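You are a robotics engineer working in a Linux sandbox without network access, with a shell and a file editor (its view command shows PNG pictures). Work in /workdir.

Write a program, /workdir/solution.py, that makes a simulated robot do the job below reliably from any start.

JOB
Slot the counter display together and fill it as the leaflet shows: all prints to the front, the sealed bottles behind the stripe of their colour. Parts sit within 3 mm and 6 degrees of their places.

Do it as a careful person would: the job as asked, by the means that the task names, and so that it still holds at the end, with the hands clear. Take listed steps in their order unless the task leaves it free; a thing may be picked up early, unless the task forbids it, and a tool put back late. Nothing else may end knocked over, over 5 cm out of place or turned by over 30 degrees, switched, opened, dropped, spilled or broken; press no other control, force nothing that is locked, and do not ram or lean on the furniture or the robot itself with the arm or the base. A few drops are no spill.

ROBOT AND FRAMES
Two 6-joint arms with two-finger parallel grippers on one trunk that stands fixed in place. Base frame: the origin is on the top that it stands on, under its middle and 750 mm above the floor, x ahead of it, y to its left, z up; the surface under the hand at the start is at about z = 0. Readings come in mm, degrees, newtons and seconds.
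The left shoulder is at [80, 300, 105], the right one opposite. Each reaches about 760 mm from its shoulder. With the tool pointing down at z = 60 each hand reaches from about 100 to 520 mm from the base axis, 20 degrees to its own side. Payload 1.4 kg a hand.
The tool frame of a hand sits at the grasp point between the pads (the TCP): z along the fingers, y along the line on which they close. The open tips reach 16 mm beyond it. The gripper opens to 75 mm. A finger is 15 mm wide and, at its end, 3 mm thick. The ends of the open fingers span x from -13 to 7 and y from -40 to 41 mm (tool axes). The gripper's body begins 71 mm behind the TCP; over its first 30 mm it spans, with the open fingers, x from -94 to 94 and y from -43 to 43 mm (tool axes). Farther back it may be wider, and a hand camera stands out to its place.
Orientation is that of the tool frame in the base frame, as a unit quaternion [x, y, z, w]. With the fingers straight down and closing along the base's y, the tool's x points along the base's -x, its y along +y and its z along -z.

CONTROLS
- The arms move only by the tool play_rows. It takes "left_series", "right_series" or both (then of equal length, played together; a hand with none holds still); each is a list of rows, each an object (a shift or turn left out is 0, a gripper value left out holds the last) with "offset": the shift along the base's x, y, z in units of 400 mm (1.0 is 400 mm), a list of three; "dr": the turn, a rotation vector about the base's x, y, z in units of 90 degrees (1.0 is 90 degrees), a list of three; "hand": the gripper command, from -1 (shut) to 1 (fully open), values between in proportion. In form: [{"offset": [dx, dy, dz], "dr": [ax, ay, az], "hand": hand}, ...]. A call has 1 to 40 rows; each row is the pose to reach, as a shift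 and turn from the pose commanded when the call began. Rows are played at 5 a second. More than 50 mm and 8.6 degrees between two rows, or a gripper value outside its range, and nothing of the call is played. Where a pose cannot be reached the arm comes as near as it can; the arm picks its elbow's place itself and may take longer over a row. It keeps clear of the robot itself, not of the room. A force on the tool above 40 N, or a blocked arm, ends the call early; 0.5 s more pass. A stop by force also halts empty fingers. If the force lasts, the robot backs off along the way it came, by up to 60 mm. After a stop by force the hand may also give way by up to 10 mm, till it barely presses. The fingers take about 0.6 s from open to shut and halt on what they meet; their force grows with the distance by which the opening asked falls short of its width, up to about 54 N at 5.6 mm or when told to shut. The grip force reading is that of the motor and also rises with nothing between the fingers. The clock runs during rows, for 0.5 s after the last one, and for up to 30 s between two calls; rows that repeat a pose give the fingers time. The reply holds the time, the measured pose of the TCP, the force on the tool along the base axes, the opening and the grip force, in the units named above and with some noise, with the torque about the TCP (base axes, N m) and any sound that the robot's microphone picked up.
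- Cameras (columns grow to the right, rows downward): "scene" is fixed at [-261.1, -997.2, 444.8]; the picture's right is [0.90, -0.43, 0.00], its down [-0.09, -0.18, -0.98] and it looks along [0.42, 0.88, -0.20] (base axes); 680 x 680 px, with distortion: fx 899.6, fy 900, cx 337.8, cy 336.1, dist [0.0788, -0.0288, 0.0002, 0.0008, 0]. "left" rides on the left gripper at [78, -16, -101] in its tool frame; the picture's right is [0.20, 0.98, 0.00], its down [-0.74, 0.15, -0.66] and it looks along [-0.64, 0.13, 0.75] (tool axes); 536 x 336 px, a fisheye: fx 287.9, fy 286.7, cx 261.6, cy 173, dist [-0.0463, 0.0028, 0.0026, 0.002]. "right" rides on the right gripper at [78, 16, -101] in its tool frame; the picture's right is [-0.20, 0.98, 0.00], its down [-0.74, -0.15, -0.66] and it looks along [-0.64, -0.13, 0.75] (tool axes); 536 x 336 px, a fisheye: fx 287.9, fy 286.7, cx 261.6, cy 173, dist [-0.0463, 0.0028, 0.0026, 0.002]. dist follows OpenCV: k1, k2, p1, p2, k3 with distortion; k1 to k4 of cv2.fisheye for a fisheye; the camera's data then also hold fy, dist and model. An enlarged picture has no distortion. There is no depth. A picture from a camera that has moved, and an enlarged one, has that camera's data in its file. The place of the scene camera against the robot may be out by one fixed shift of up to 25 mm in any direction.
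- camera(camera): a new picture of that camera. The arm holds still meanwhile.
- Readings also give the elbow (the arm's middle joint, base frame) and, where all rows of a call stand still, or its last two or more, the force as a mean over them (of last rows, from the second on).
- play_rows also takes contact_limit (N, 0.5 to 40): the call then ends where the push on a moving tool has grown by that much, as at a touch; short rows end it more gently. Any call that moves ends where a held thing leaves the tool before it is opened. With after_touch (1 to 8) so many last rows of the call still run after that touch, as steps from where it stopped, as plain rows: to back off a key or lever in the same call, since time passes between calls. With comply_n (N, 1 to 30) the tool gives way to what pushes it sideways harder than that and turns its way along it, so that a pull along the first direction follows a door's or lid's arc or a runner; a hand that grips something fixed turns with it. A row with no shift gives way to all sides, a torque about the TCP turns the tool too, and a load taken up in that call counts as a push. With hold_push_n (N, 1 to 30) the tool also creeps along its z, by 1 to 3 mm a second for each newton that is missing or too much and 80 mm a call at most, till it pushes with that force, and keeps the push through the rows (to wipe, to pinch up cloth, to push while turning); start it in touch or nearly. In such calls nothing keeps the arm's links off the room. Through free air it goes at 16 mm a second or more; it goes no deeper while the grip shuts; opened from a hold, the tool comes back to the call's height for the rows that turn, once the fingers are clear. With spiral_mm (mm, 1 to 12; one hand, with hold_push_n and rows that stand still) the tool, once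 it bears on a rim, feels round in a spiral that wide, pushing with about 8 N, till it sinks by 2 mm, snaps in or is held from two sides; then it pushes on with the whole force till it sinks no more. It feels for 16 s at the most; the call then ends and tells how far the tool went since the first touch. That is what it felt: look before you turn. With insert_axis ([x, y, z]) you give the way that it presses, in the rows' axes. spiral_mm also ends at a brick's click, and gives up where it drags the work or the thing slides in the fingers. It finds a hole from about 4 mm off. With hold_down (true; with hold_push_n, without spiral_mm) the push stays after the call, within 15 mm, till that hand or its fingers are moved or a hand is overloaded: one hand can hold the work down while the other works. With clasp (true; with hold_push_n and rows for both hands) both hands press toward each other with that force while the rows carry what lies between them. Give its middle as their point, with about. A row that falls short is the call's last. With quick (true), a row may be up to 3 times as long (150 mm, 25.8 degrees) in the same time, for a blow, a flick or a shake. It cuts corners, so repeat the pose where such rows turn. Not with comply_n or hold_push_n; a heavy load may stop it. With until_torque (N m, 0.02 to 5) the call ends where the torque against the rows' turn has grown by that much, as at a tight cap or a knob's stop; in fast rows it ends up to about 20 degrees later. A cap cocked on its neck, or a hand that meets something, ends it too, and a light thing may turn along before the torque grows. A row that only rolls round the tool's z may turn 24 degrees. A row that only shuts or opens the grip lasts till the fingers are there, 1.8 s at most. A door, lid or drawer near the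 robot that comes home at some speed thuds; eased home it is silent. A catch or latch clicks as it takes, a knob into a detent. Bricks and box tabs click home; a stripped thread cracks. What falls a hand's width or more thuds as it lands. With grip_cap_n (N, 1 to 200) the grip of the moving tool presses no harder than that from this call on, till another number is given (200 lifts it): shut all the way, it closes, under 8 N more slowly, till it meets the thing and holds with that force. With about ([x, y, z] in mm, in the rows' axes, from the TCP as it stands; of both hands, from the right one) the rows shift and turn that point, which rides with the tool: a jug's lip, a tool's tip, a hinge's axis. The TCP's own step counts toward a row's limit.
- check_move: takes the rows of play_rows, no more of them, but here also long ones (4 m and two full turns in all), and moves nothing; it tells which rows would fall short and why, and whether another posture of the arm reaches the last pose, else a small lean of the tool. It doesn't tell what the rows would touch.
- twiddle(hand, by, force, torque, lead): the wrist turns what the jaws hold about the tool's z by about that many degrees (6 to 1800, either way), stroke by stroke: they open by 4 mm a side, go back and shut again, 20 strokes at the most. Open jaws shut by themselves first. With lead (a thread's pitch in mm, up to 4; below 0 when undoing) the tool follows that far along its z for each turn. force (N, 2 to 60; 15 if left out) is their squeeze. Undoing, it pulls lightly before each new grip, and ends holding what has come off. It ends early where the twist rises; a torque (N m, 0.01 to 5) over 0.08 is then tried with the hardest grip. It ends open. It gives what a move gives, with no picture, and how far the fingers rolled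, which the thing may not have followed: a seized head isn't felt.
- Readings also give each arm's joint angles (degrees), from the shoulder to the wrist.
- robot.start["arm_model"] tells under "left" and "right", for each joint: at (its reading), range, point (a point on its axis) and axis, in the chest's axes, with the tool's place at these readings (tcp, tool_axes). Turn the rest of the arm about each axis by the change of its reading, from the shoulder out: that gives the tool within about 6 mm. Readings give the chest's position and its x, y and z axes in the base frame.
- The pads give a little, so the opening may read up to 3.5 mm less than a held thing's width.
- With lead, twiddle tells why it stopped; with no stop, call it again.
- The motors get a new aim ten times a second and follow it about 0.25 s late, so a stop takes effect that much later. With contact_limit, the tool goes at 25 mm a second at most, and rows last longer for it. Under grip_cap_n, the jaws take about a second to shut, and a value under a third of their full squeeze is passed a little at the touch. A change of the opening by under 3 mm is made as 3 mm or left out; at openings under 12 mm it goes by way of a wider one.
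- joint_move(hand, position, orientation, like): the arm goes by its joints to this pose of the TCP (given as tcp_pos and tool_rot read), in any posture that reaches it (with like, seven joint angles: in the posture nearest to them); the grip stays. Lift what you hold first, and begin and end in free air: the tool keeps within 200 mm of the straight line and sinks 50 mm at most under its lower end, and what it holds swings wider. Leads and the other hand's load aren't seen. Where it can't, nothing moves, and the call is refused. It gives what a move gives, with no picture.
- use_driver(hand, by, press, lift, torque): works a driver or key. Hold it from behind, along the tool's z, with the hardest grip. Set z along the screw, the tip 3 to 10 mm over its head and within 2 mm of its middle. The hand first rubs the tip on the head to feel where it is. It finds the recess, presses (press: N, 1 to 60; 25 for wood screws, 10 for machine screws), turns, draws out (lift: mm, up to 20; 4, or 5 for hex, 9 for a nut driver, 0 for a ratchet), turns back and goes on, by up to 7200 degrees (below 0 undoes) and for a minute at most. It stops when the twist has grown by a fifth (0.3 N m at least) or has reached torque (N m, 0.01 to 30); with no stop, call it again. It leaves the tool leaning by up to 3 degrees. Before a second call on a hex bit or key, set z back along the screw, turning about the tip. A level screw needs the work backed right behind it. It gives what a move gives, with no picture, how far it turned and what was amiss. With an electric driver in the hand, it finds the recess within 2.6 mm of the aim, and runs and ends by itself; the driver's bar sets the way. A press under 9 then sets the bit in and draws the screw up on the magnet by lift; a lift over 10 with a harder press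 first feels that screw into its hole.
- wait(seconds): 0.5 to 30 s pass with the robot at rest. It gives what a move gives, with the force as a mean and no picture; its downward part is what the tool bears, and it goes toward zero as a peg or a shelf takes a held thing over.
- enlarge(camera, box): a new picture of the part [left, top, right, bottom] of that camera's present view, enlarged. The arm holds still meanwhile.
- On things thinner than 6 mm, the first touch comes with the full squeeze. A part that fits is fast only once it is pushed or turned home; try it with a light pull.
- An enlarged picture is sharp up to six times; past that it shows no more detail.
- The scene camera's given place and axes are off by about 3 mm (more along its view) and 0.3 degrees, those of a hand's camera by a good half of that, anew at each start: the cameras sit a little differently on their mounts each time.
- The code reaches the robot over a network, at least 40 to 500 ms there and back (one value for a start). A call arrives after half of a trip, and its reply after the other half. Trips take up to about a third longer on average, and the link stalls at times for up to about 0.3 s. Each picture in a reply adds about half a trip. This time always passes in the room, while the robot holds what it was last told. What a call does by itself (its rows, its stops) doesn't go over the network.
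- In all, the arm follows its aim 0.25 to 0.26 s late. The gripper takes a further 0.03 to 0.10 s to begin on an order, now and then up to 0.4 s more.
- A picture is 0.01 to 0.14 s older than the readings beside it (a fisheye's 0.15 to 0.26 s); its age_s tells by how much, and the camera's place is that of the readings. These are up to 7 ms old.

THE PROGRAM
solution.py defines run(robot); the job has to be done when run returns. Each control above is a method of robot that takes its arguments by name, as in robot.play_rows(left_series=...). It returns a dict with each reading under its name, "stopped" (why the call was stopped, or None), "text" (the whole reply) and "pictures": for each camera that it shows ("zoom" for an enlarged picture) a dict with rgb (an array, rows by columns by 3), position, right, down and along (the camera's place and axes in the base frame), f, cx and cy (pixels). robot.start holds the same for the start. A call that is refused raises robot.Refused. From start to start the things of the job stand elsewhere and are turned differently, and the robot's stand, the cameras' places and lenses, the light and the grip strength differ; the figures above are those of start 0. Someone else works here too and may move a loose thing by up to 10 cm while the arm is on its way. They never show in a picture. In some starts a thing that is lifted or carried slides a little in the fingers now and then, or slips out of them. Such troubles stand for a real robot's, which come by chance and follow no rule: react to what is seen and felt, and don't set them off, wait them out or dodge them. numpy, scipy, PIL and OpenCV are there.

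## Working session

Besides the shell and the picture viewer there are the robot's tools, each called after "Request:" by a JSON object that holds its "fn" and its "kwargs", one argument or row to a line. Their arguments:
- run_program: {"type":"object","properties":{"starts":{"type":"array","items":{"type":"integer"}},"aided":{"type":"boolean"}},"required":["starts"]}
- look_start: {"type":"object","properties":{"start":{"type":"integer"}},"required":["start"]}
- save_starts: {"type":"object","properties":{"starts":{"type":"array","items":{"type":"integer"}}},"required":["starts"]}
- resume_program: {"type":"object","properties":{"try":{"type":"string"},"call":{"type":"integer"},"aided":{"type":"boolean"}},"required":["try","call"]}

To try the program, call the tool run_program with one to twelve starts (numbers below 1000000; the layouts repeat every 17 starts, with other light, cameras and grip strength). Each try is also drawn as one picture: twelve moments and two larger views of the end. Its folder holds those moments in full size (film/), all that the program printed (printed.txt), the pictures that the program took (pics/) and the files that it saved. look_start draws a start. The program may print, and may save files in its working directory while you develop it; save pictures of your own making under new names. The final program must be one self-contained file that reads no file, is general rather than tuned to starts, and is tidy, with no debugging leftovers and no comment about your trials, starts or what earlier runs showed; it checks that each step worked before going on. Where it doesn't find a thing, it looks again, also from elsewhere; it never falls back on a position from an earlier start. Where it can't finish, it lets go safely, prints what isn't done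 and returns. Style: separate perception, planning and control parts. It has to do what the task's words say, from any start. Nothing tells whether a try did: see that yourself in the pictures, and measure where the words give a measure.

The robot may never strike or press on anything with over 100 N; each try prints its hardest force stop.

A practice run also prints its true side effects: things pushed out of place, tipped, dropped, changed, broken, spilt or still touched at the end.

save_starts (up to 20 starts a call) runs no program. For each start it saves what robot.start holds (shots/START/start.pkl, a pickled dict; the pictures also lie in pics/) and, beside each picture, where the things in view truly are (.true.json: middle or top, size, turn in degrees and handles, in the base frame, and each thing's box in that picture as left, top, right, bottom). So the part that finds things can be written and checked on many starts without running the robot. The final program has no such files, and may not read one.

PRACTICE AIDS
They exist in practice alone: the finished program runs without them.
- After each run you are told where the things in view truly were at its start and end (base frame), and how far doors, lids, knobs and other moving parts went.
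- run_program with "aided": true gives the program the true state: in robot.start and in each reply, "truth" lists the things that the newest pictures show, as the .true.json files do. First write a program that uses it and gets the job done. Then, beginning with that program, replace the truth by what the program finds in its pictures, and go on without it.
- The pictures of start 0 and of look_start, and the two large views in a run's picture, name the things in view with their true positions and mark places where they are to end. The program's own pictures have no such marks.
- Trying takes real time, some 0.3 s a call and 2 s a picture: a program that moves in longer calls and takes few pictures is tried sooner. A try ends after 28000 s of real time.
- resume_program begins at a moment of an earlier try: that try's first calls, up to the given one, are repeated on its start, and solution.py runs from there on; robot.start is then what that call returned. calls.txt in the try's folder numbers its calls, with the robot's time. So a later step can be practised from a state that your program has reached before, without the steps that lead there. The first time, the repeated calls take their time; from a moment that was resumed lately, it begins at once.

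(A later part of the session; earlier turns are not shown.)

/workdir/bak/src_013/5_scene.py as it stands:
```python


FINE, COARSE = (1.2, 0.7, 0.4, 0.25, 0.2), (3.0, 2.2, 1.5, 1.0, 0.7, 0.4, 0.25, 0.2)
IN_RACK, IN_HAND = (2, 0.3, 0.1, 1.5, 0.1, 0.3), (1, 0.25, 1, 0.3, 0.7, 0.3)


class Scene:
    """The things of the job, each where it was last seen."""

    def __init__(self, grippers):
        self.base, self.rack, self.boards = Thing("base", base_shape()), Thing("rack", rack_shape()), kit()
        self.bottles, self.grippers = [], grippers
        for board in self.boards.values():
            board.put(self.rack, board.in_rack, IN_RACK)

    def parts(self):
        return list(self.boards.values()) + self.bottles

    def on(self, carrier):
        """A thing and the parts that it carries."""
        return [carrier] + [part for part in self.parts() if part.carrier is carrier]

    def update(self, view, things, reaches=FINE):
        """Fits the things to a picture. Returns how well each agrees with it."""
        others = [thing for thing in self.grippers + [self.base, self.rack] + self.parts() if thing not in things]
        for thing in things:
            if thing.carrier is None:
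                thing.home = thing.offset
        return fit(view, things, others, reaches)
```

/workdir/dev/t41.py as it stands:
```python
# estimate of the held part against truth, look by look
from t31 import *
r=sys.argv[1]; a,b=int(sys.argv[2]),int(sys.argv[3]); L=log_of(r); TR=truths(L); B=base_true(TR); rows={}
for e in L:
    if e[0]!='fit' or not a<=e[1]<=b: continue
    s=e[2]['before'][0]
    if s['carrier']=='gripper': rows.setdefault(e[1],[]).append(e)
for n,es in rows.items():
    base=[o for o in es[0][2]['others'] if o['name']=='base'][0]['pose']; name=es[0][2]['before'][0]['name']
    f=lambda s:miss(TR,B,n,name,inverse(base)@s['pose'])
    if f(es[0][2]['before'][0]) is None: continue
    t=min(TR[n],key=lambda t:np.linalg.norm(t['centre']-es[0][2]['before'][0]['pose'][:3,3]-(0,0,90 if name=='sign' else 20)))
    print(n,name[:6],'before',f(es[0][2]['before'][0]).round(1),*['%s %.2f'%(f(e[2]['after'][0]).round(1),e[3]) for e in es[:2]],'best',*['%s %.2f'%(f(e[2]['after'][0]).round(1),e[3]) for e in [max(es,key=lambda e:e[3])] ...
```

```bash
cd /workdir/dev && (K=bottle,sign OMP_NUM_THREADS=1 timeout 570 python3 t54.py 025 - 29 all > /tmp/a.txt 2>&1 &  OMP_NUM_THREADS=1 python3 t41.py 025_start29 365 560 > /tmp/b.txt 2>&1; wait); cat /tmp/a.txt; cut -c1-110 /tmp/b.txt
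```

```text
29 rose bottle 370 (0.9 -0.5 -3.7|70) (0.6 0.0 -2.7|66) (0.5 0.6 -2.4|65) (1.0 0.8 -2.6|63) (1.0 0.2 -2.9|65) (0.6 0.3 -2.3|65) (0.8 0.5 -3.2|67)
29 mint bottle 401 (2.9 -1.1 -4.0|69) (3.0 -1.2 -5.6|65) (3.5 -0.9 -6.1|62) (3.5 -1.1 -5.8|65) (3.4 -0.0 -5.4|61) (1.8 0.6 -5.0|56)
29 lemon bottle 431 (4.7 -2.5 -2.3|61) (5.4 -1.2 -5.4|69) (5.2 -1.0 -6.7|70) (5.4 -1.0 -5.5|62) (4.4 -0.5 -6.2|64) (5.0 -0.1 -5.4|56)
29 rose bottle 459 (2.5 -1.0 -3.6|65) (0.9 -0.4 -3.1|72) (1.0 0.0 -2.8|71) (1.1 -0.6 -2.7|71) (1.6 0.3 -2.4|72) (1.6 0.1 -3.3|72)
29 mint bottle 485 (1.9 -1.3 -4.7|65) (0.9 -1.1 -3.3|73) (1.1 -0.9 -3.1|72) (1.4 -1.0 -3.1|69) (0.8 -0.1 -3.0|71) (1.2 -0.1 -2.6|69) (0.7 -0.4 -3.1|68)
29 lemon bottle 515 (6.6 -1.4 -6.8|45) (3.4 0.1 -5.7|68) (3.6 0.7 -5.0|63) (3.2 0.3 -5.8|64) (2.8 0.9 -5.8|62) (2.3 0.3 -4.8|61) (2.5 0.6 -4.9|60) (2.2 0.3 -5.7|63)
29 sign 543 (-0.0 -3.3 -2.2|50) (0.5 -0.8 -1.3|45) (0.1 -0.8 -2.8|47) (0.1 -0.2 -1.7|47) (-0.4 -0.6 -2.2|47) (-0.4 -0.9 -3.1|46) (-0.6 -0.4 -1.5|45) (-0.1 0.1 -3.7|41)
- t 83 29:rb:3 29:mb:6 29:lb:7 29:rb:3 29:mb:3 29:lb:6 29:s:4 base q [0.41 0.46 0.61 0.65]
    bottle mean [ 2.27 -0.15 -4.22] rms [2.74 0.65 4.45] over 2.2: 34 of 34
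    s mean [-0.11 -0.49 -2.3 ] rms [0.36 0.61 2.45] over 2.2: 3 of 7
    all mean [ 1.87 -0.21 -3.89] rms [2.5  0.64 4.18] over 2.2: 37 of 41
370 rose b before [ 0.8  0.  -4.1] [ 0.8 -0.5 -4.1] 0.55 [ 0.3 -0.4 -3.4] 0.66 best -1.0 11
373 rose b before [ 1.1 -0.1 -2.2] [ 1.3  0.1 -2.2] 0.72 [-0.2  0.1  0.6] 0.76 best 0.0 5
375 rose b before [ 1.4  0.7 -1.8] [ 1.3  0.7 -1.8] 0.71 [-0.1  0.5  1.4] 0.75 best 1.0 2
378 rose b before [ 1.8  0.8 -2. ] [ 1.8  0.9 -1.9] 0.73 [0.4 0.6 1.3] 0.76 best 1.0 1
381 rose b before [ 2.5  0.2 -2.1] [ 2.4  0.2 -2.1] 0.75 [1.  0.  1.1] 0.76 best 1.0 1
383 rose b before [ 1.7  0.4 -1.3] [ 1.7  0.4 -1.3] 0.68 [0.1 0.2 2.2] 0.68 best 0.0 0
385 rose b before [ 1.5  0.4 -1.8] [ 1.4  0.6 -1.8] 0.43 [ 0.9  0.5 -0.9] 0.40 best 0.0 0
401 mint b before [ 3.4 -0.8 -4.5] [ 3.5 -1.7 -4.4] 0.52 [ 3.  -1.7 -3.9] 0.51 best 180.0 12
404 mint b before [ 2.9 -1.6 -5.4] [ 3.  -1.4 -5.4] 0.67 [ 2.3 -1.4 -3.8] 0.68 best 180.0 5
406 mint b before [ 3.1 -0.8 -5.4] [ 3.1 -0.8 -5.3] 0.64 [ 2.2 -0.9 -3.3] 0.67 best -180.0 2
409 mint b before [ 3.  -1.  -4.9] [ 3.  -1.1 -4.8] 0.64 [ 2.  -1.1 -2.8] 0.67 best -180.0 2
411 mint b before [ 2.2 -0.3 -4. ] [ 2.3 -0.3 -3.9] 0.65 [ 1.4 -0.3 -2.2] 0.66 best -180.0 1
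413 mint b before [ 2.7  0.9 -6. ] [ 2.6  1.1 -6. ] 0.47 [ 1.8  0.9 -4.2] 0.50 best -90.0 0
431 lemon  before [ 3.2 -2.8 -2.4] [ 3.5 -2.4 -2.3] 0.72 [ 2.7 -2.6 -1. ] 0.72 best 179.0 11
435 lemon  before [ 4.1 -2.5 -3.1] [ 4.  -2.2 -3. ] 0.77 [ 3.3 -2.4 -1.1] 0.75 best 180.0 2
437 lemon  before [ 3.4 -1.8 -4.1] [ 3.5 -1.8 -4. ] 0.77 [ 2.8 -1.9 -2.4] 0.77 best 179.0 1
439 lemon  before [ 3.7 -1.4 -2.9] [ 3.7 -1.3 -2.8] 0.77 [ 3.  -1.5 -1.3] 0.76 best 179.0 2
441 lemon  before [ 3.9 -0.8 -3.8] [ 3.9 -0.7 -3.7] 0.77 [ 3.1 -0.9 -1.8] 0.76 best 0.0 0
443 lemon  before [ 2.7  0.1 -2.3] [ 2.7  0.1 -2.3] 0.60 [ 2.2 -0.  -1.4] 0.60 best 0.0 0
459 rose b before [ 3.7 -0.4 -2.8] [ 2.8 -1.  -2.9] 0.54 [ 2.7 -1.  -2.8] 0.57 best -175.0 14
462 rose b before [ 0.7 -0.5 -2.5] [ 0.9 -0.4 -2.4] 0.69 [-0.8 -0.2  0.8] 0.77 best 180.0 5
464 rose b before [ 0.8 -0.1 -1.8] [ 0.7 -0.1 -1.8] 0.71 [-0.8 -0.1  1.5] 0.76 best -179.0 1
466 rose b before [ 1.1 -0.6 -2.5] [ 1.  -0.6 -2.4] 0.74 [-0.4 -0.6  0.7] 0.76 best 0.0 0
468 rose b before [ 1.6  0.4 -2.1] [ 1.6  0.4 -2.1] 0.73 [0.2 0.3 1. ] 0.76 best 0.0 0
470 rose b before [ 1.5  0.2 -2.9] [ 1.5  0.2 -2.8] 0.47 [ 0.6  0.2 -0.8] 0.58 best 0.0 0
485 mint b before [ 2.3 -1.3 -4.5] [ 2.4 -1.3 -4.5] 0.56 [ 1.9 -1.3 -3.8] 0.56 best 0.0 15
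488 mint b before [ 0.8 -0.9 -3.2] [ 1.  -0.8 -3.1] 0.66 [ 0.1 -0.8 -1.4] 0.68 best -1.0 5
491 mint b before [ 1.  -0.9 -3. ] [ 1.1 -0.9 -3. ] 0.66 [ 0.1 -0.9 -1.1] 0.68 best 0.0 5
493 mint b before [ 1.3 -0.7 -3. ] [ 1.3 -0.8 -3. ] 0.65 [ 0.4 -0.8 -1. ] 0.67 best 0.0 1
495 mint b before [ 0.7  0.2 -2.9] [ 0.7  0.2 -2.8] 0.67 [-0.1  0.1 -0.9] 0.69 best -180.0 0
497 mint b before [ 1.1  0.2 -2.5] [ 1.   0.2 -2.5] 0.66 [ 0.3  0.1 -0.7] 0.68 best -90.0 1
499 mint b before [ 0.8 -0.5 -2.9] [ 0.8 -0.4 -2.9] 0.46 [-0.  -0.7 -1.2] 0.53 best -90.0 0
515 lemon  before [ 4.2 -0.3 -6.6] [ 6.3 -1.4 -6. ] 0.64 [ 5.  -1.5 -4.3] 0.69 best -6.0 15
518 lemon  before [ 3.6  0.2 -5.8] [ 3.6  0.4 -5.6] 0.65 [ 1.1  0.3 -1.1] 0.76 best -6.0 6
520 lemon  before [ 3.6  0.9 -5.2] [ 3.7  0.8 -5.1] 0.63 [ 1.2  0.8 -0.8] 0.77 best -6.0 5
522 lemon  before [ 0.8 -0.1 -1.3] [ 0.8 -0.1 -1.2] 0.78 [-0.2 -0.3  0.6] 0.77 best 0.0 4
524 lemon  before [ 0.5  0.3 -1.1] [ 0.5  0.3 -1.1] 0.80 [-0.2  0.2  0.3] 0.76 best -1.0 1
527 lemon  before [ 0.1  0.  -0.4] [ 0.1  0.  -0.3] 0.78 [-0.6 -0.1  1.1] 0.75 best -1.0 1
529 lemon  before [ 0.4  0.1 -0.6] [ 0.4  0.1 -0.6] 0.76 [-0.3 -0.1  0.9] 0.77 best 0.0 0
531 lemon  before [ 0.2 -0.3 -1.4] [ 0.1 -0.2 -1.4] 0.56 [-0.7 -0.5  0.3] 0.53 best 0.0 0
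541 sign before [5.4 2.  7.7] [ 1.4 -2.8 -2.5] 0.57 [ 1.7 -3.1 -2.5] 0.58 best [ 1.4 -2.8 -2.5] 0.58 -89.0 2
543 sign before [ 0.4 -2.8 -2.5] [-1.2 -0.2 -2.8] 0.62 [-1.2 -0.8 -3.7] 0.67 best -89.0 2
546 sign before [ 0.1 -0.4 -1.4] [-0.5 -1.9 -0.5] 0.65 [0.9 1.2 1.8] 0.53 best -90.0 0
549 sign before [-0.8 -2.5 -2.2] [-0.6 -1.4 -2. ] 0.70 [-0.2 -0.9 -1.3] 0.69 best -90.0 6
553 sign before [-2.1 -0.4 -0.4] [-0.5 -0.5 -0.8] 0.62 [-0.6 -0.6 -1.1] 0.61 best -90.0 6
555 sign before [ 0.6 -1.6 -1.1] [-0.9 -0.8 -0.9] 0.66 [-0.8 -0.6 -0.5] 0.67 best -90.0 6
559 sign before [-1.5 -0.6 -2.3] [-0.9 -1.1 -1.8] 0.63 [-0.9 -1.  -1.6] 0.64 best -90.0 6
```

```bash
cd /workdir/dev && echo 'BOTTLE_HOLD = Hold((2.5, 1.5, 2.5, 1, 1.5, 1), (3, 1.5, 6, 2, 6, 2), 0.06)' > var/b1.py && echo 'BOTTLE_HOLD = Hold((4, 2, 5, 1.5, 2, 1.5), (4, 2, 6, 2, 6, 2), 0.06)' > var/b2.py && (K=bottle OMP_NUM_THREADS=1 timeout 570 python3 t54.py 025 b1 29,17,25,13,27,28 lemon > /tmp/a.txt 2>&1 &  K=bottle OMP_NUM_THREADS=1 timeout 570 python3 t54.py 025 b2 29,17,25,13,27,28 lemon > /tmp/b.txt 2>&1; wait); cat /tmp/a.txt /tmp/b.txt
```

```text
29 lemon bottle 431 (4.5 -2.5 -1.9|61) (5.1 -1.3 -3.9|69) (4.6 -1.1 -4.9|70) (4.7 -1.1 -3.7|63) (3.5 -0.6 -4.3|64) (4.2 -0.2 -3.9|56)
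29 lemon bottle 515 (6.2 -1.4 -6.3|45) (2.5 0.1 -3.5|68) (2.1 0.6 -2.2|63) (1.5 -0.1 -2.5|63) (1.1 0.4 -2.1|62) (0.4 -0.1 -0.6|61) (0.5 0.0 -0.5|61) (0.1 -0.2 -1.1|64)
17 lemon bottle 563 (1.3 -1.2 -3.2|73) (0.9 0.1 -2.1|74) (1.0 -0.6 -1.6|75) (-0.0 -0.8 -1.1|63) (-0.5 -0.4 0.7|66) (0.1 -0.9 0.2|67) (-1.3 -0.3 1.2|64) (-0.6 0.2 0.4|64)
17 lemon bottle 722 (1.3 -1.3 -1.6|50) (0.5 -0.4 -1.1|69) (-0.3 -0.4 -1.0|75) (-1.5 -1.0 1.1|71) (-2.3 -0.5 1.8|74) (-1.8 -0.0 1.5|74)
25 lemon bottle 331 (3.8 -2.8 -2.0|67) (2.0 -0.2 -4.1|69) (2.3 -0.7 -3.4|68) (1.7 -0.6 -2.3|67) (1.4 -0.9 -2.2|64) (1.6 -0.7 -2.0|64) (0.3 -0.3 -1.1|60)
25 lemon bottle 428 (2.0 -1.8 -1.2|49) (-0.4 0.6 0.6|74) (-1.0 0.3 0.6|75) (-0.5 -0.1 1.0|76) (-1.3 -0.1 0.6|73) (-1.7 -0.1 1.4|73) (-1.0 -0.2 1.2|73)
13 lemon bottle 305 (1.7 -1.5 -0.7|60) (3.0 -0.9 -2.5|66) (3.0 -0.6 -2.4|64) (3.0 -0.8 -1.9|66) (2.4 -0.9 -2.1|64) (2.5 -0.1 -2.1|65) (2.2 -0.5 -2.0|63) (-0.1 -0.1 0.2|65)
13 lemon bottle 395 (-0.7 -1.2 -2.3|46) (1.1 -1.0 -0.5|64) (0.2 -0.1 -1.0|69) (0.5 -0.8 0.3|71) (0.2 0.1 0.9|69) (-0.6 0.3 0.9|70) (-0.2 -0.0 0.3|70)
27 lemon bottle 302 (1.2 -1.4 -1.3|68) (0.5 -0.8 -2.0|72) (0.5 -0.6 -0.9|67) (0.2 -0.3 -1.1|70) (-0.2 -0.2 0.1|66) (-0.5 -0.0 1.0|64)
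27 lemon bottle 393 (2.7 -1.3 -2.4|51) (0.3 0.0 -1.6|75) (-0.0 0.4 -0.2|70) (-0.9 0.2 0.1|73) (-1.0 -0.4 -0.1|64) (-0.6 -0.4 1.1|66) (-1.2 -0.2 0.7|65)
28 lemon bottle 359 (2.5 -2.6 -2.7|64) (2.1 -1.4 -3.4|61) (0.3 -1.0 -1.2|60) (0.4 -1.3 -0.4|58) (-0.8 -0.8 0.7|60) (-0.8 -0.4 0.2|62)
28 lemon bottle 462 (-1.0 -1.1 -0.7|57) (-1.1 0.6 0.7|68) (-0.7 0.3 0.6|68) (-1.3 -0.4 1.4|63) (-1.5 -0.4 1.6|67) (-0.6 -0.3 1.4|67)
b1 t 187 29:rb:2 29:mb:5 29:lb:5 29:rb:3 29:mb:3 29:lb:4 17:rb:2 17:mb:3 17:lb:2 25:lb:4 25:mb:3 13:lb:3 27:mb:2 27:mb:3 28:mb:3 28:lb:3 28:mb:3 base q [0.46 0.61 0.66 0.72]
    bottle mean [ 0.24 -0.25 -0.67] rms [1.24 0.58 1.72] over 2.2: 42 of 215
    all mean [ 0.24 -0.25 -0.67] rms [1.24 0.58 1.72] over 2.2: 42 of 215
29 lemon bottle 431 (4.1 -2.6 -1.3|61) (4.7 -1.3 -3.0|69) (4.3 -1.1 -4.3|69) (4.5 -1.1 -3.3|63) (3.3 -0.7 -3.8|64) (4.0 -0.2 -3.6|56)
29 lemon bottle 515 (5.9 -1.5 -5.8|45) (1.2 -0.1 -1.3|68) (0.8 0.6 0.3|67) (0.2 -0.4 0.2|63) (-0.1 0.1 0.5|62) (-0.5 -0.4 1.5|61) (-0.4 -0.2 1.4|61) (-0.5 -0.5 0.2|64)
17 lemon bottle 563 (0.9 -1.3 -2.6|73) (-0.1 -0.0 -0.5|74) (-0.0 -0.7 -0.1|75) (-0.9 -0.9 0.1|63) (-1.1 -0.5 1.6|66) (-0.2 -1.0 0.7|67) (-1.6 -0.3 1.6|65) (-0.9 0.1 0.9|64)
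17 lemon bottle 722 (0.9 -1.4 -0.9|50) (0.0 -0.4 -0.4|69) (-0.8 -0.5 -0.2|75) (-1.9 -1.1 1.7|71) (-2.7 -0.6 2.4|74) (-2.2 -0.1 2.1|74)
25 lemon bottle 331 (3.5 -2.9 -1.3|67) (1.4 -0.3 -2.9|69) (1.8 -0.8 -2.4|68) (1.4 -0.7 -1.6|68) (1.2 -1.0 -1.7|64) (1.4 -0.8 -1.7|64) (0.1 -0.3 -0.7|60)
25 lemon bottle 428 (1.8 -1.8 -1.0|49) (-0.6 0.6 1.1|74) (-1.2 0.3 1.0|75) (-0.7 -0.2 1.3|76) (-1.4 -0.1 0.8|73) (-1.8 -0.1 1.6|73) (-1.1 -0.2 1.5|73)
13 lemon bottle 305 (1.5 -1.5 -0.3|60) (2.7 -1.0 -1.9|66) (2.9 -0.7 -2.0|64) (2.8 -0.8 -1.5|66) (2.3 -0.9 -1.8|64) (2.4 -0.1 -1.9|65) (2.1 -0.5 -1.6|63) (0.1 -0.1 -0.0|64)
13 lemon bottle 395 (-0.8 -1.2 -2.0|46) (0.8 -1.1 0.1|65) (-0.1 -0.1 -0.5|69) (0.3 -0.8 0.7|71) (0.1 0.1 1.1|69) (-0.6 0.3 1.0|69) (-0.2 -0.0 0.4|70)
27 lemon bottle 302 (0.9 -1.4 -0.8|68) (0.1 -0.8 -0.6|72) (0.1 -0.6 0.2|67) (-0.1 -0.3 0.4|69) (-0.5 -0.2 0.9|65) (-0.8 -0.1 1.6|64)
27 lemon bottle 393 (2.4 -1.4 -2.0|51) (-0.5 -0.1 -0.0|75) (-0.8 0.2 1.5|70) (-1.6 0.0 1.6|73) (-1.5 -0.6 1.0|64) (-1.0 -0.4 1.9|66) (-1.6 -0.4 1.5|65)
28 lemon bottle 359 (2.1 -2.6 -2.1|64) (1.6 -1.4 -2.2|61) (-0.3 -1.1 -0.1|60) (0.0 -1.4 0.4|58) (-1.0 -0.8 1.2|61) (-0.9 -0.5 0.4|61)
28 lemon bottle 462 (-1.6 -1.2 0.2|57) (-1.4 0.3 1.3|68) (-0.7 0.2 0.7|68) (-1.4 -0.4 1.6|63) (-1.6 -0.4 1.6|67) (-0.6 -0.3 1.3|67)
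b2 t 181 29:rb:2 29:mb:4 29:lb:5 17:rb:3 17:rb:2 17:lb:3 25:rb:3 25:mb:2 25:lb:3 25:rb:2 25:mb:3 13:rb:2 13:lb:3 13:mb:3 27:rb:3 27:mb:3 27:rb:2 27:mb:2 28:rb:3 28:mb:2 base q [0.46 0.61 0.66 0.72]
    bottle mean [-0.45 -0.33  0.67] rms [1.34 0.61 1.66] over 2.2: 42 of 215
    all mean [-0.45 -0.33  0.67] rms [1.34 0.61 1.66] over 2.2: 42 of 215
```

```bash
cd /workdir/dev && sed -i 's/^BOTTLE_HOLD = .*/BOTTLE_HOLD = Hold((3, 1.5, 3, 1, 1.5, 1), (3, 1.5, 6, 2, 6, 2), 0.06)/' ../src/5_scene.py && (K=sign OMP_NUM_THREADS=1 timeout 570 python3 t54.py 025 - 13,14,15,16,17,24,25,27,28 all > /tmp/a.txt 2>&1 &  K=div,ticket OMP_NUM_THREADS=1 timeout 570 python3 t54.py 025 - 13,28,1,15 all > /tmp/b.txt 2>&1; wait); cat /tmp/a.txt /tmp/b.txt
```

```text
13 sign 419 (-0.1 1.4 -3.0|46) (0.5 1.3 -1.9|48) (0.3 2.4 2.6|48) (0.1 -0.8 1.3|50) (-0.3 0.4 1.1|51) (-0.4 0.1 1.4|50) (0.1 0.3 1.3|50) (0.3 0.5 0.7|51) (-0.6 -0.3 1.5|49) (0.8 0.5 1.5|48) (0.2 1.0 -0.1|46)
14 sign 457 (-0.3 -1.2 -3.7|50) (-0.3 -1.3 -4.2|47) (-0.5 -1.7 -3.5|51) (-0.7 -0.8 -3.7|49) (-0.4 -1.3 -4.0|50) (-0.6 -0.8 -3.5|50) (-0.3 -0.7 -2.7|49) (-0.1 -0.7 -4.2|48) (-0.2 -0.8 -4.1|49) (0.4 -0.1 -2.3|49) (-0.6 -1.0 -3.5|48) (0.4 -0.6 -2.0|47) (-0.4 0.3 -4.0|41)
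15 sign 459 (-0.2 -0.5 -3.6|55) (-0.1 -0.1 -3.5|54) (-0.1 -0.2 -2.9|53) (-1.1 -0.8 -3.7|54) (-0.2 -0.5 -2.7|54) (0.3 -0.8 -2.0|56) (-0.4 -0.1 -2.6|56) (-0.0 -0.4 -1.9|55) (0.2 0.0 -1.5|56) (0.4 0.1 -0.9|54) (-0.3 -0.0 -2.1|48)
16 sign 494 (-0.5 -0.5 -1.6|53) (-0.7 -0.9 -0.7|49) (-0.6 -1.8 -1.5|54) (-0.5 -0.1 -1.0|53) (-0.7 -0.3 -0.2|53) (-0.6 -0.3 0.1|55) (-0.8 -0.8 -0.2|53) (-0.3 -0.4 -0.5|53) (0.1 -0.2 0.9|52) (-0.7 -0.6 0.4|53) (0.8 1.2 1.3|51) (0.6 0.8 0.4|45) (0.5 0.4 0.2|46) (-0.4 0.5 0.2|45)
17 sign 748 (0.4 -1.4 -2.5|44) (-0.4 -1.1 -2.8|51) (-0.4 -1.0 -2.9|51) (-0.9 -1.2 -3.2|53) (-1.1 -1.6 -1.9|53) (-0.2 -0.9 -2.1|52) (-0.2 -0.8 -1.4|54) (-1.1 -1.2 -1.7|51) (-0.2 -0.8 -0.9|50) (-0.1 -0.1 -2.4|42)
24 sign 417 (-1.2 -1.9 -5.2|58) (-0.1 -1.0 -4.1|52) (-1.0 -1.1 -3.3|56) (-0.4 -0.7 -3.1|55) (-0.2 -0.9 -2.8|56) (-0.3 0.0 -2.5|54) (-0.3 -0.8 -2.4|54) (0.0 -0.9 -2.3|55) (0.0 -0.9 -2.6|55) (0.0 0.1 -2.2|52) (0.1 -0.3 -2.0|55) (-0.2 0.8 -0.8|51) (-0.4 -0.1 -2.6|47)
13 long divider 101 (-0.1 1.0 -0.3|80) (0.4 0.3 0.8|79) (0.8 0.3 -0.2|72) (-0.1 0.2 -0.2|70) (0.1 -0.5 0.9|71) (-0.2 -0.1 0.8|64) (-0.2 -0.2 0.8|65)
13 left short divider 131 (-0.2 1.0 1.2|74) (-0.8 0.2 0.5|75) (-0.6 0.4 0.7|73) (-0.0 0.2 1.0|74) (-0.2 0.6 0.1|72) (-1.0 0.4 0.7|71) (-0.9 -0.2 0.7|66) (-0.1 -0.2 1.5|68) (-0.1 0.3 0.4|64) (-0.7 0.4 0.3|64)
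13 right short divider 170 (-0.9 0.4 1.0|69) (-0.6 0.0 1.7|73) (-0.2 -0.0 1.4|71) (-1.1 -0.0 1.2|68) (-0.5 0.1 0.7|67) (-0.2 -0.3 0.9|67) (-1.3 -0.3 1.2|66) (-0.4 -0.1 1.1|67) (-0.8 0.3 0.9|54) (-0.3 0.2 0.7|53)
13 price ticket 469 (0.0 -0.1 0.2|65) (0.5 -0.8 0.7|65) (0.3 -0.5 0.8|67) (0.2 -0.5 0.7|68) (-0.3 -0.5 1.0|67) (0.1 -0.5 0.6|66) (0.3 -0.1 0.6|67) (-0.3 0.2 1.0|69) (-0.1 -0.6 0.6|67)
28 long divider 99 (0.1 0.5 -0.1|78) (-0.6 0.1 1.3|78) (-0.5 0.1 1.6|80) (0.0 0.4 1.5|77) (-1.7 -0.2 1.3|70) (-1.9 0.7 1.8|71) (-1.5 0.5 1.6|71) (-1.6 0.5 2.0|67) (-1.1 0.2 1.8|67)
28 left short divider 133 (-0.2 -0.2 -0.3|76) (-0.4 -1.0 1.3|73) (-1.7 -0.4 0.1|76) (-0.7 -0.8 1.7|74) (-0.8 -1.0 1.8|78) (-0.9 -1.4 1.7|72) (-1.0 -1.3 1.2|73) (-0.5 -1.3 1.8|73) (-0.5 -1.4 1.9|72) (-0.7 -1.4 1.7|74) (-1.3 -1.4 1.7|73) (-1.3 -1.4 1.7|72) (-0.5 -1.4 1.6|71) (-0.5 -1.4 1.5|72)
28 right short divider 213 (0.8 -0.0 -0.7|69) (0.5 -0.7 -0.5|71) (0.2 -1.3 -0.2|71) (-0.2 -1.4 -0.3|72) (-0.3 -0.8 -0.4|71) (0.0 -1.5 -0.2|69) (0.5 -0.7 -0.0|67) (0.2 -0.9 -0.5|62) (0.1 -0.9 -0.5|62)
28 price ticket 703 (-1.4 -0.2 -0.1|53) (-0.8 0.3 1.9|62) (-0.3 0.0 2.4|63) (-0.8 0.1 2.0|62) (-0.7 0.2 2.0|59)
1 long divider 115 (1.2 0.2 -0.4|82) (0.9 -0.6 -0.2|84) (0.3 -1.2 -0.6|79) (0.5 -1.1 -0.4|71) (-0.1 -0.9 -0.2|70) (-0.1 -0.9 -0.4|69)
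1 left short divider 143 (0.8 0.3 0.0|72) (0.4 -0.3 -0.4|74) (0.7 0.8 -0.3|67) (0.5 0.4 -0.3|66) (-0.3 -0.4 0.5|68) (-0.1 0.3 -0.0|62) (0.6 0.3 -0.7|60) (0.7 -0.3 -1.2|63) (0.7 -0.4 -1.0|63)
15 long divider 99 (-0.2 0.0 0.2|82) (0.2 -0.0 0.3|87) (0.1 -0.1 -0.6|83) (0.1 -0.1 -0.2|77) (-0.4 -1.0 0.1|74) (-0.1 0.1 0.2|69) (-0.1 -1.0 0.2|70)
15 left short divider 129 (0.2 -0.5 0.3|77) (0.6 -0.3 -0.0|79) (0.3 0.4 -0.4|79) (0.2 -0.1 -0.6|76) (0.5 0.2 0.2|75) (-0.1 0.2 0.3|72) (0.4 0.2 0.0|61) (0.7 0.2 0.1|69) (-0.1 0.1 -0.5|66)
15 right short divider 162 (0.3 0.3 0.0|79) (0.8 0.0 -0.7|77) (0.6 0.2 -0.5|78) (-0.1 0.3 0.2|76) (0.4 -0.4 -0.4|72) (0.6 -0.2 -0.5|72) (0.1 0.1 -0.4|70) (0.1 -0.3 -0.1|66) (0.1 -0.0 -0.4|68) (-0.1 0.1 -0.4|67) (-0.0 0.1 -0.4|68) (-0.1 0.1 0.1|68) (0.1 0.1 0.2|69) (0.2 0.1 0.2|69)
15 price ticket 511 (0.2 -0.8 -0.3|65) (-0.0 -0.3 -1.0|74) (0.3 -0.8 -1.0|73) (0.1 -0.2 -1.0|68) (0.2 -0.1 -1.0|69)
- t 129 28:pt:2 base q [0.53 0.62 0.67 0.71]
    ld mean [-0.27 -0.19  0.57] rms [0.79 0.58 1.02] over 2.2: 0 of 25
    sd mean [-0.17 -0.3   0.37] rms [0.61 0.7  0.91] over 2.2: 0 of 68
    pt mean [-0.09 -0.25  0.65] rms [0.41 0.43 1.28] over 2.2: 1 of 16
    all mean [-0.18 -0.27  0.46] rms [0.63 0.64 1.  ] over 2.2: 1 of 109
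```

```bash
cd /workdir/dev && OMP_NUM_THREADS=1 python3 t41.py 025_start14 450 495 | cut -c1-100; OMP_NUM_THREADS=1 python3 t41.py 025_start24 410 455 | cut -c1-100; cat t47.py; OMP_NUM_THREADS=1 python3 t47.py 025_start14 463,1 463,0 474,1
```

```text
455 sign before [2.9 4.8 2.9] [ 2.2 -1.7 -2. ] 0.51 [ 2.3 -1.8 -2. ] 0.51 best [ 2.2 -1.7 -2. ] 0.51
457 sign before [ 2.2 -2.7 -2. ] [-0.2 -1.  -2.2] 0.87 best -90.0 1
460 sign before [ 0.1 -0.4 -3. ] [-0.3 -1.  -2.1] 0.62 [-0.3 -1.1 -2.3] 0.62 best -90.0 0
464 sign before [-0.7 -2.  -1.8] [-0.6 -1.5 -1.7] 0.78 [-0.5 -1.2 -1.1] 0.78 best -90.0 6
468 sign before [-1.  -0.6 -2.1] [-0.7 -0.5 -2. ] 0.62 [-0.7 -0.3 -1.6] 0.62 best -90.0 6
472 sign before [-0.7 -1.1 -2.6] [-0.4 -0.9 -2.3] 0.62 [-0.1 -0.5 -1.4] 0.61 best -90.0 6
476 sign before [-0.6 -0.4 -1.7] [-0.7 -0.5 -1.9] 0.65 [-0.8 -0.7 -2.1] 0.66 best -90.0 6
478 sign before [-1.  -0.5 -1.1] [-0.4 -0.5 -1.2] 0.66 [-0.3 -0.3 -0.9] 0.66 best -90.0 6
482 sign before [ 0.6 -0.5 -3.3] [-0.2 -0.5 -2.6] 0.63 [-0.  -0.1 -1.6] 0.63 best -90.0 5
485 sign before [-0.3 -0.5 -2.8] [-0.2 -0.5 -2.6] 0.62 [-0.1 -0.3 -2.1] 0.61 best -90.0 5
487 sign before [ 0.6  0.6 -0.5] [ 0.2  0.  -0.8] 0.70 [-0.2 -0.7 -2. ] 0.69 best -90.0 1
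491 sign before [-0.4 -1.9 -1.9] [-0.7 -0.8 -2. ] 0.69 [-0.6 -0.5 -1.3] 0.68 best -90.0 6
493 sign before [ 0.1  0.2 -0.1] [ 0.2 -0.6 -0.4] 0.80 [ 0.  -1.  -1.2] 0.81 best -90.0 0
495 sign before [-0.5  0.5 -2.4] [-0.5  0.2 -2.3] 0.84 [-0.5  0.1 -2.4] 0.85 best -90.0 0
415 sign before [3.1 5.7 6. ] [ 1.8 -1.9 -1.7] 0.52 [ 1.9 -2.  -1.7] 0.52 best [ 1.8 -1.8 -1.7] 0.52
417 sign before [ 0.8 -1.8 -2.7] [-0.5 -0.3 -2.6] 0.67 [-0.8 -0.6 -2.8] 0.85 best -90.0 0
421 sign before [ 0.5 -0.5 -1.5] [ 0.2 -0.1 -2. ] 0.70 [ 1.   2.  -0.4] 0.61 best -90.0 1
425 sign before [-0.8 -1.5 -1.7] [-0.8 -0.5 -2. ] 0.71 [-0.7 -0.1 -1.1] 0.69 best -90.0 5
429 sign before [-1.   0.1 -2.2] [-0.2 -0.2 -2. ] 0.67 [-0.2 -0.1 -1.7] 0.67 best -90.0 5
433 sign before [-0.1 -1.2 -1.7] [-0.  -0.5 -2. ] 0.66 [ 0.  -0.4 -1.7] 0.67 best -90.0 6
435 sign before [-0.2  0.3 -1.8] [-0.3  0.3 -1.9] 0.68 [-0.3  0.3 -1.8] 0.68 best -90.0 6
437 sign before [ 0.  -0.2 -2.1] [-0.3 -0.6 -1.8] 0.70 [-0.3 -0.6 -1.5] 0.68 best -90.0 5
441 sign before [-0.1 -0.7 -2. ] [-0.  -0.9 -1.8] 0.69 [ 0.  -0.7 -1.3] 0.69 best -90.0 5
445 sign before [-0.2 -0.8 -2.6] [ 0.  -0.7 -2. ] 0.68 [ 0.2 -0.4 -1.3] 0.70 best -90.0 5
448 sign before [ 0.2  0.1 -1.6] [-0.   0.1 -1.7] 0.68 [-0.1  0.1 -1.5] 0.67 best -90.0 5
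452 sign before [-1.5 -0.  -1.4] [ 0.1 -0.2 -1.6] 0.70 [ 0.1 -0.2 -1.8] 0.70 best -90.0 6
454 sign before [ 1.6  1.4 -0.5] [-0.3  0.8 -0.1] 0.79 [-0.4  0.6 -0.3] 0.80 best -90.0 1
# overlay of the k-th fit of a call
from lib import *
r=sys.argv[1]; L=log_of(r); ims=[]
for a in sys.argv[2:]:
    n,k=map(int,a.split(',')); e=[e for e in L if e[0]=='fit' and e[1]==n][k]; v=View(pic_of(r,n)); v.pose=e[2]['camera']; T,O=rebuild(e[2]['after'],e[2]['others'])
    im=overlay(v,T,O,1.5); cv2.putText(im,a,(5,18),0,.6,(0,255,255),2); ims.append(im)
mont('/workdir/v/a.png',ims,min(len(ims),2),ims[0].shape[1])Traceback (most recent call last):
  File "/workdir/dev/t47.py", line 5, in <module>
    n,k=map(int,a.split(',')); e=[e for e in L if e[0]=='fit' and e[1]==n][k]; v=View(pic_of(r,n)); v.pose=e[2]['camera']; T,O=rebuild(e[2]['after'],e[2]['others'])
                                 ~~~~~~~~~~~~~~~~~~~~~~~~~~~~~~~~~~~~~~~~~^^^
IndexError: list index out of range
```

```bash
cd /workdir/dev && OMP_NUM_THREADS=1 python3 t47.py 025_start14 464,0 464,1 482,0 482,1
```

```text
(no output)
```

View /workdir/v/a.png

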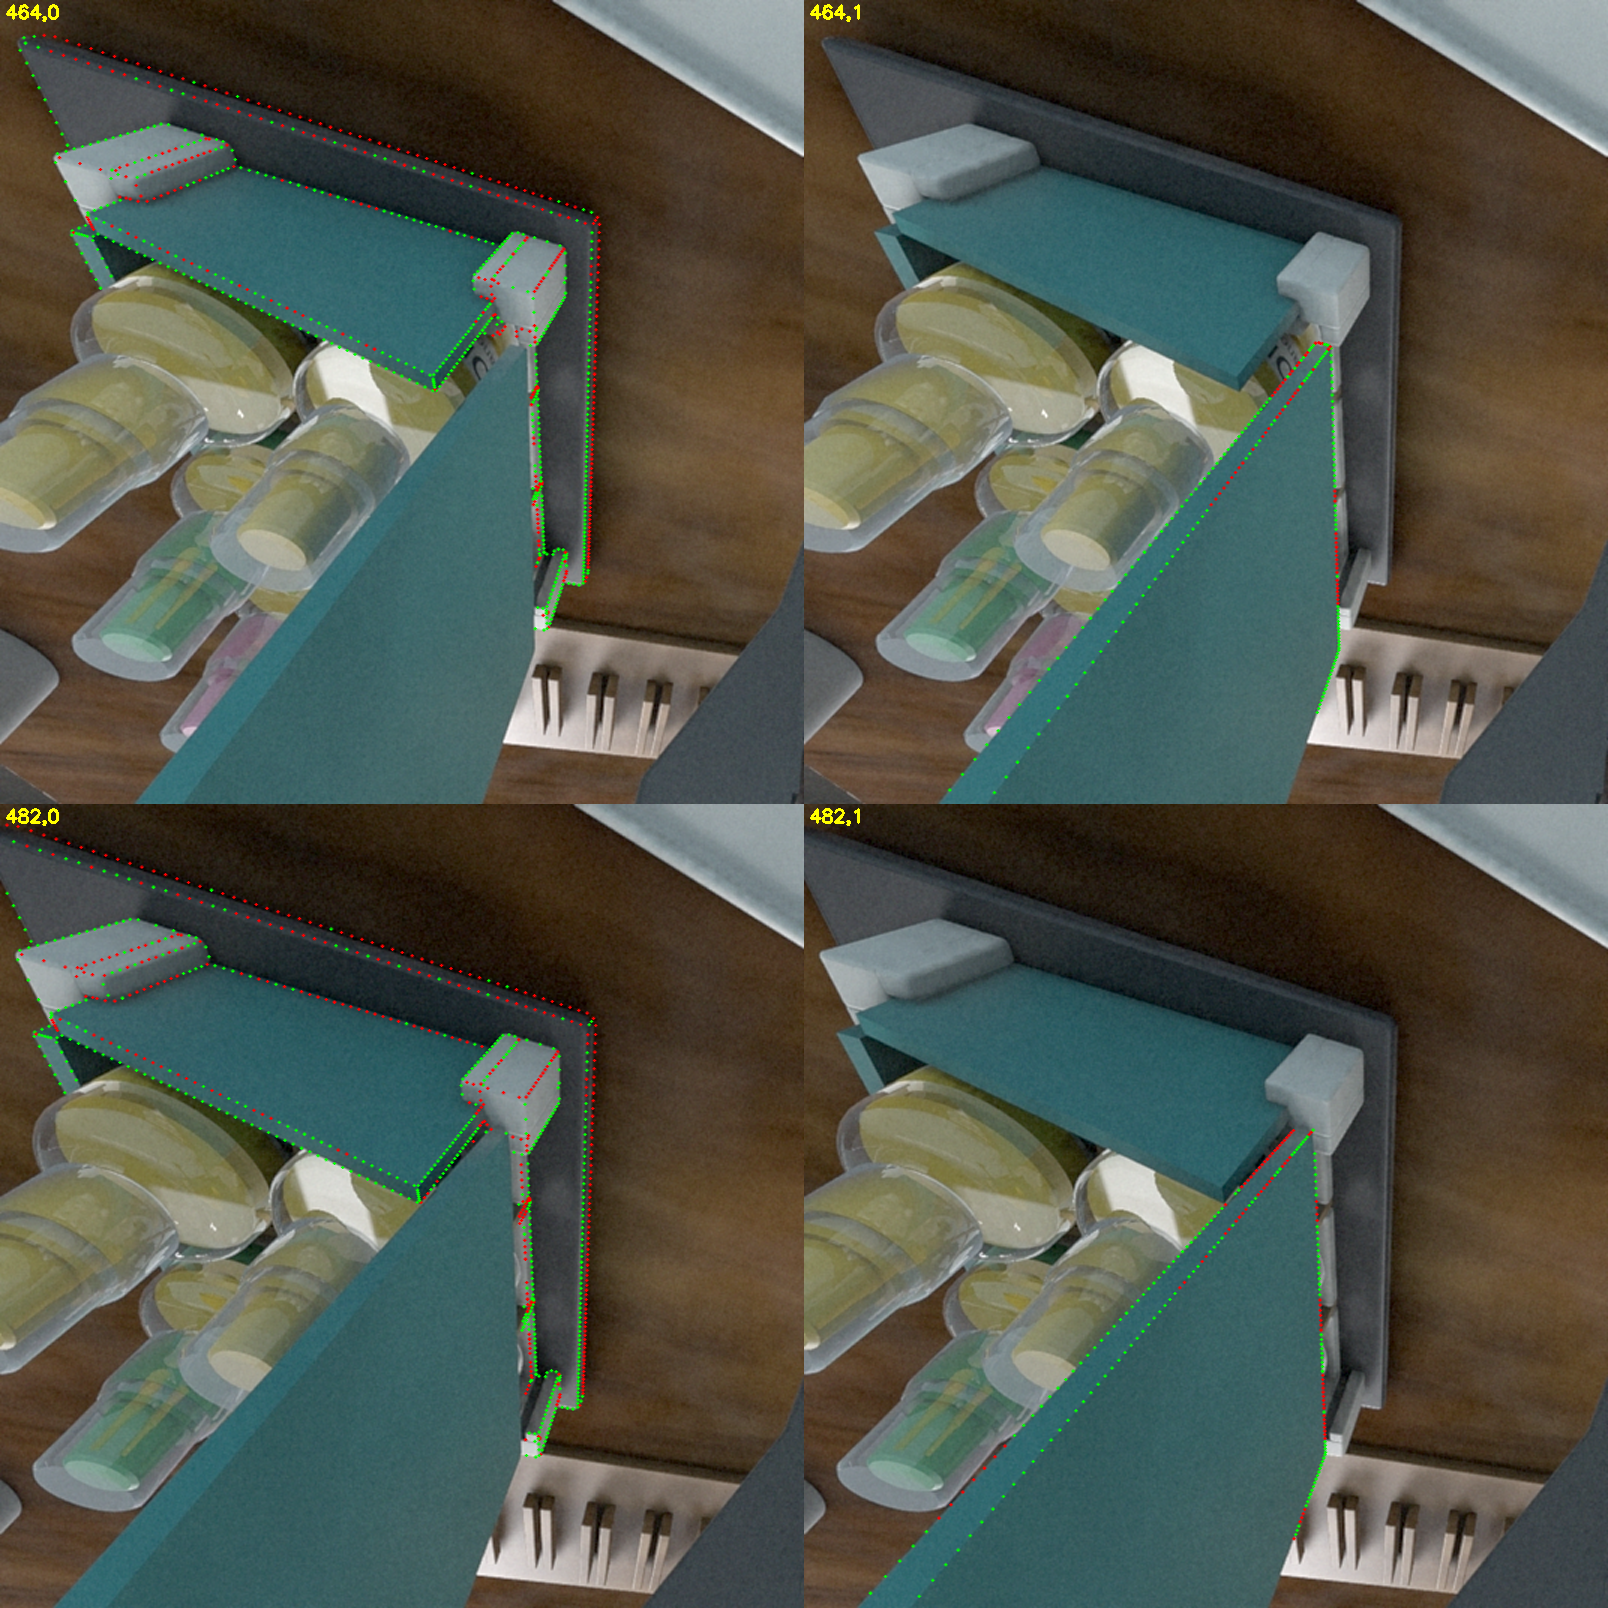

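```bash
cd /workdir && awk '/^STEP 10/{f=1} f' runs/025_start17/trace.txt | grep -v '^  move' | head -70 | cut -c1-190; head -3 runs/025_start17/truth.txt | tail -1 | tr ';' '\n' | grep -i "sb\|b " | head -20
```

```text
STEP 10 fill the back left cell call 329 t 451.5
    spots l0.54(284,417)
  fit 331 lemon bottle [281.2 416.8   4.1  -0.    0.3   0. ] 1 0.75
    print -22.5 doubt 0.20 yaw -22.5
    spots l0.43(283,414)
  fit 334 lemon bottle [281.6 415.9   3.3   0.1   0.2 -22.5] 1 0.45
    spots l0.52(404,502)
  fit 336 lemon bottle [402.1 502.1   3.7   0.    0.3   0. ] 1 0.73
    print 8.0 doubt 0.29 yaw 8.0
    spots l0.43(404,499)
  fit 339 lemon bottle [403.9 500.2   3.2   0.    0.1   8. ] 1 0.52
    print 0.0 doubt 0.35 yaw 8.0
    spots l0.41(406,500)
  fit 341 lemon bottle [404.4 501.1   3.1   0.    0.1   8. ] 1 0.50
    print 0.0 doubt 1.00 yaw 8.0
    spots r0.55(337,494) m0.52(272,484) l0.48(280,419) l0.47(402,504) m0.19(330,232) m0.16(285,524)
  bottles [('rose', [338.0, 495.0]), ('mint', [273.0, 485.0]), ('lemon', [280.0, 420.0]), ('lemon', [403.0, 505.0])]
    spots l0.53(282,417)
  fit 349 lemon bottle [280.9 417.4   4.1  -0.    0.3   0. ] 1 0.73
    print -22.5 doubt 0.20 yaw -22.5
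    spots l0.45(283,414)
  fit 352 lemon bottle [281.6 415.3   3.4   0.1   0.2 -22.5] 1 0.46
    print 1.0 doubt 0.42 yaw -21.5
    spots l0.44(284,415)
  fit 354 lemon bottle [282.2 416.5   3.2   0.    0.1 -21.5] 1 0.41
    spots l0.52(402,502)
  fit 356 lemon bottle [401.8 502.    4.    0.    0.3   0. ] 1 0.72
    print 8.0 doubt 0.27 yaw 8.0
    spots l0.44(404,499)
  fit 358 lemon bottle [403.6 500.7   3.3   0.    0.1   8. ] 1 0.51
    print 0.0 doubt 0.46 yaw 8.0
    spots l0.38(408,498)
  fit 361 lemon bottle [405.2 499.9   3.   -0.    0.1   8. ] 1 0.41
    spots r0.56(337,494) m0.53(272,484) l0.49(280,419) l0.48(405,504) m0.21(327,232)
  bottles [('rose', [338.0, 495.0]), ('mint', [273.0, 485.0]), ('lemon', [280.0, 420.0]), ('lemon', [405.0, 505.0])]
    spots l0.55(282,417)
  fit 369 lemon bottle [281.1 417.4   4.2   0.    0.3   0. ] 1 0.73
    print -22.5 doubt 0.21 yaw -22.5
    spots l0.45(283,414)
  fit 371 lemon bottle [281.8 415.7   3.5   0.    0.2 -22.5] 1 0.46
    print 1.0 doubt 0.46 yaw -21.5
    spots l0.44(284,415)
  fit 373 lemon bottle [282.3 416.4   3.3   0.    0.1 -21.5] 1 0.42
    spots l0.52(402,502)
  fit 375 lemon bottle [401.7 502.1   4.1   0.    0.3   0. ] 1 0.73
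    print 8.0 doubt 0.28 yaw 8.0
    spots l0.45(404,499)
  fit 377 lemon bottle [403.1 500.5   3.8  -0.    0.1   8. ] 1 0.58
    print 0.5 doubt 0.44 yaw 8.5
    spots l0.41(408,500)
  fit 380 lemon bottle [404.4 501.2   2.9  -0.    0.1   8.5] 1 0.43
    spots l0.59(405,504) r0.58(337,494) m0.40(270,487) l0.31(282,419) r0.16(342,537)
  bottles [('lemon', [405.0, 505.0]), ('rose', [338.0, 495.0]), ('mint', [270.0, 487.0]), ('lemon', [283.0, 420.0])]
    spots l0.51(405,499)
  fit 390 lemon bottle [403.6 499.7   3.5  -0.    0.2  -0. ] 1 0.70
    print 7.5 doubt 0.29 yaw 7.5
    spots l0.43(403,502)
  fit 392 lemon bottle [402.5 501.9   3.7  -0.    0.2   7.5] 1 0.57
    print 1.0 doubt 0.33 yaw 8.5
    spots l0.38(407,499)
  fit 394 lemon bottle [404.6 501.2   2.9   0.    0.    8.5] 1 0.44
    spots l0.54(282,417)
  fit 396 lemon bottle [280.6 417.6   3.8  -0.    0.3   0. ] 1 0.71
    print -22.5 doubt 0.22 yaw -22.5
    spots l0.45(283,415)
  fit 398 lemon bottle [281.7 415.6   3.5   0.    0.2 -22.5] 1 0.48
    print 1.0 doubt 0.45 yaw -21.5
    spots l0.44(284,415)
  fit 400 lemon bottle [282.2 416.6   3.3   0.    0.1 -21.5] 1 0.44
    spots l0.59(405,504) r0.59(337,494) m0.38(270,487) l0.34(280,419) r0.15(342,537) m0.14(257,527)
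 sfb 369,40,34 y-90.0 t0
 ssb 403,40,51 y-90.0 t0
 ssb 437,40,51 y-90.0 t0
 tsb 474,40,101 y-90.0 t2
 bsb 395,-248,113 yNone tNone
```

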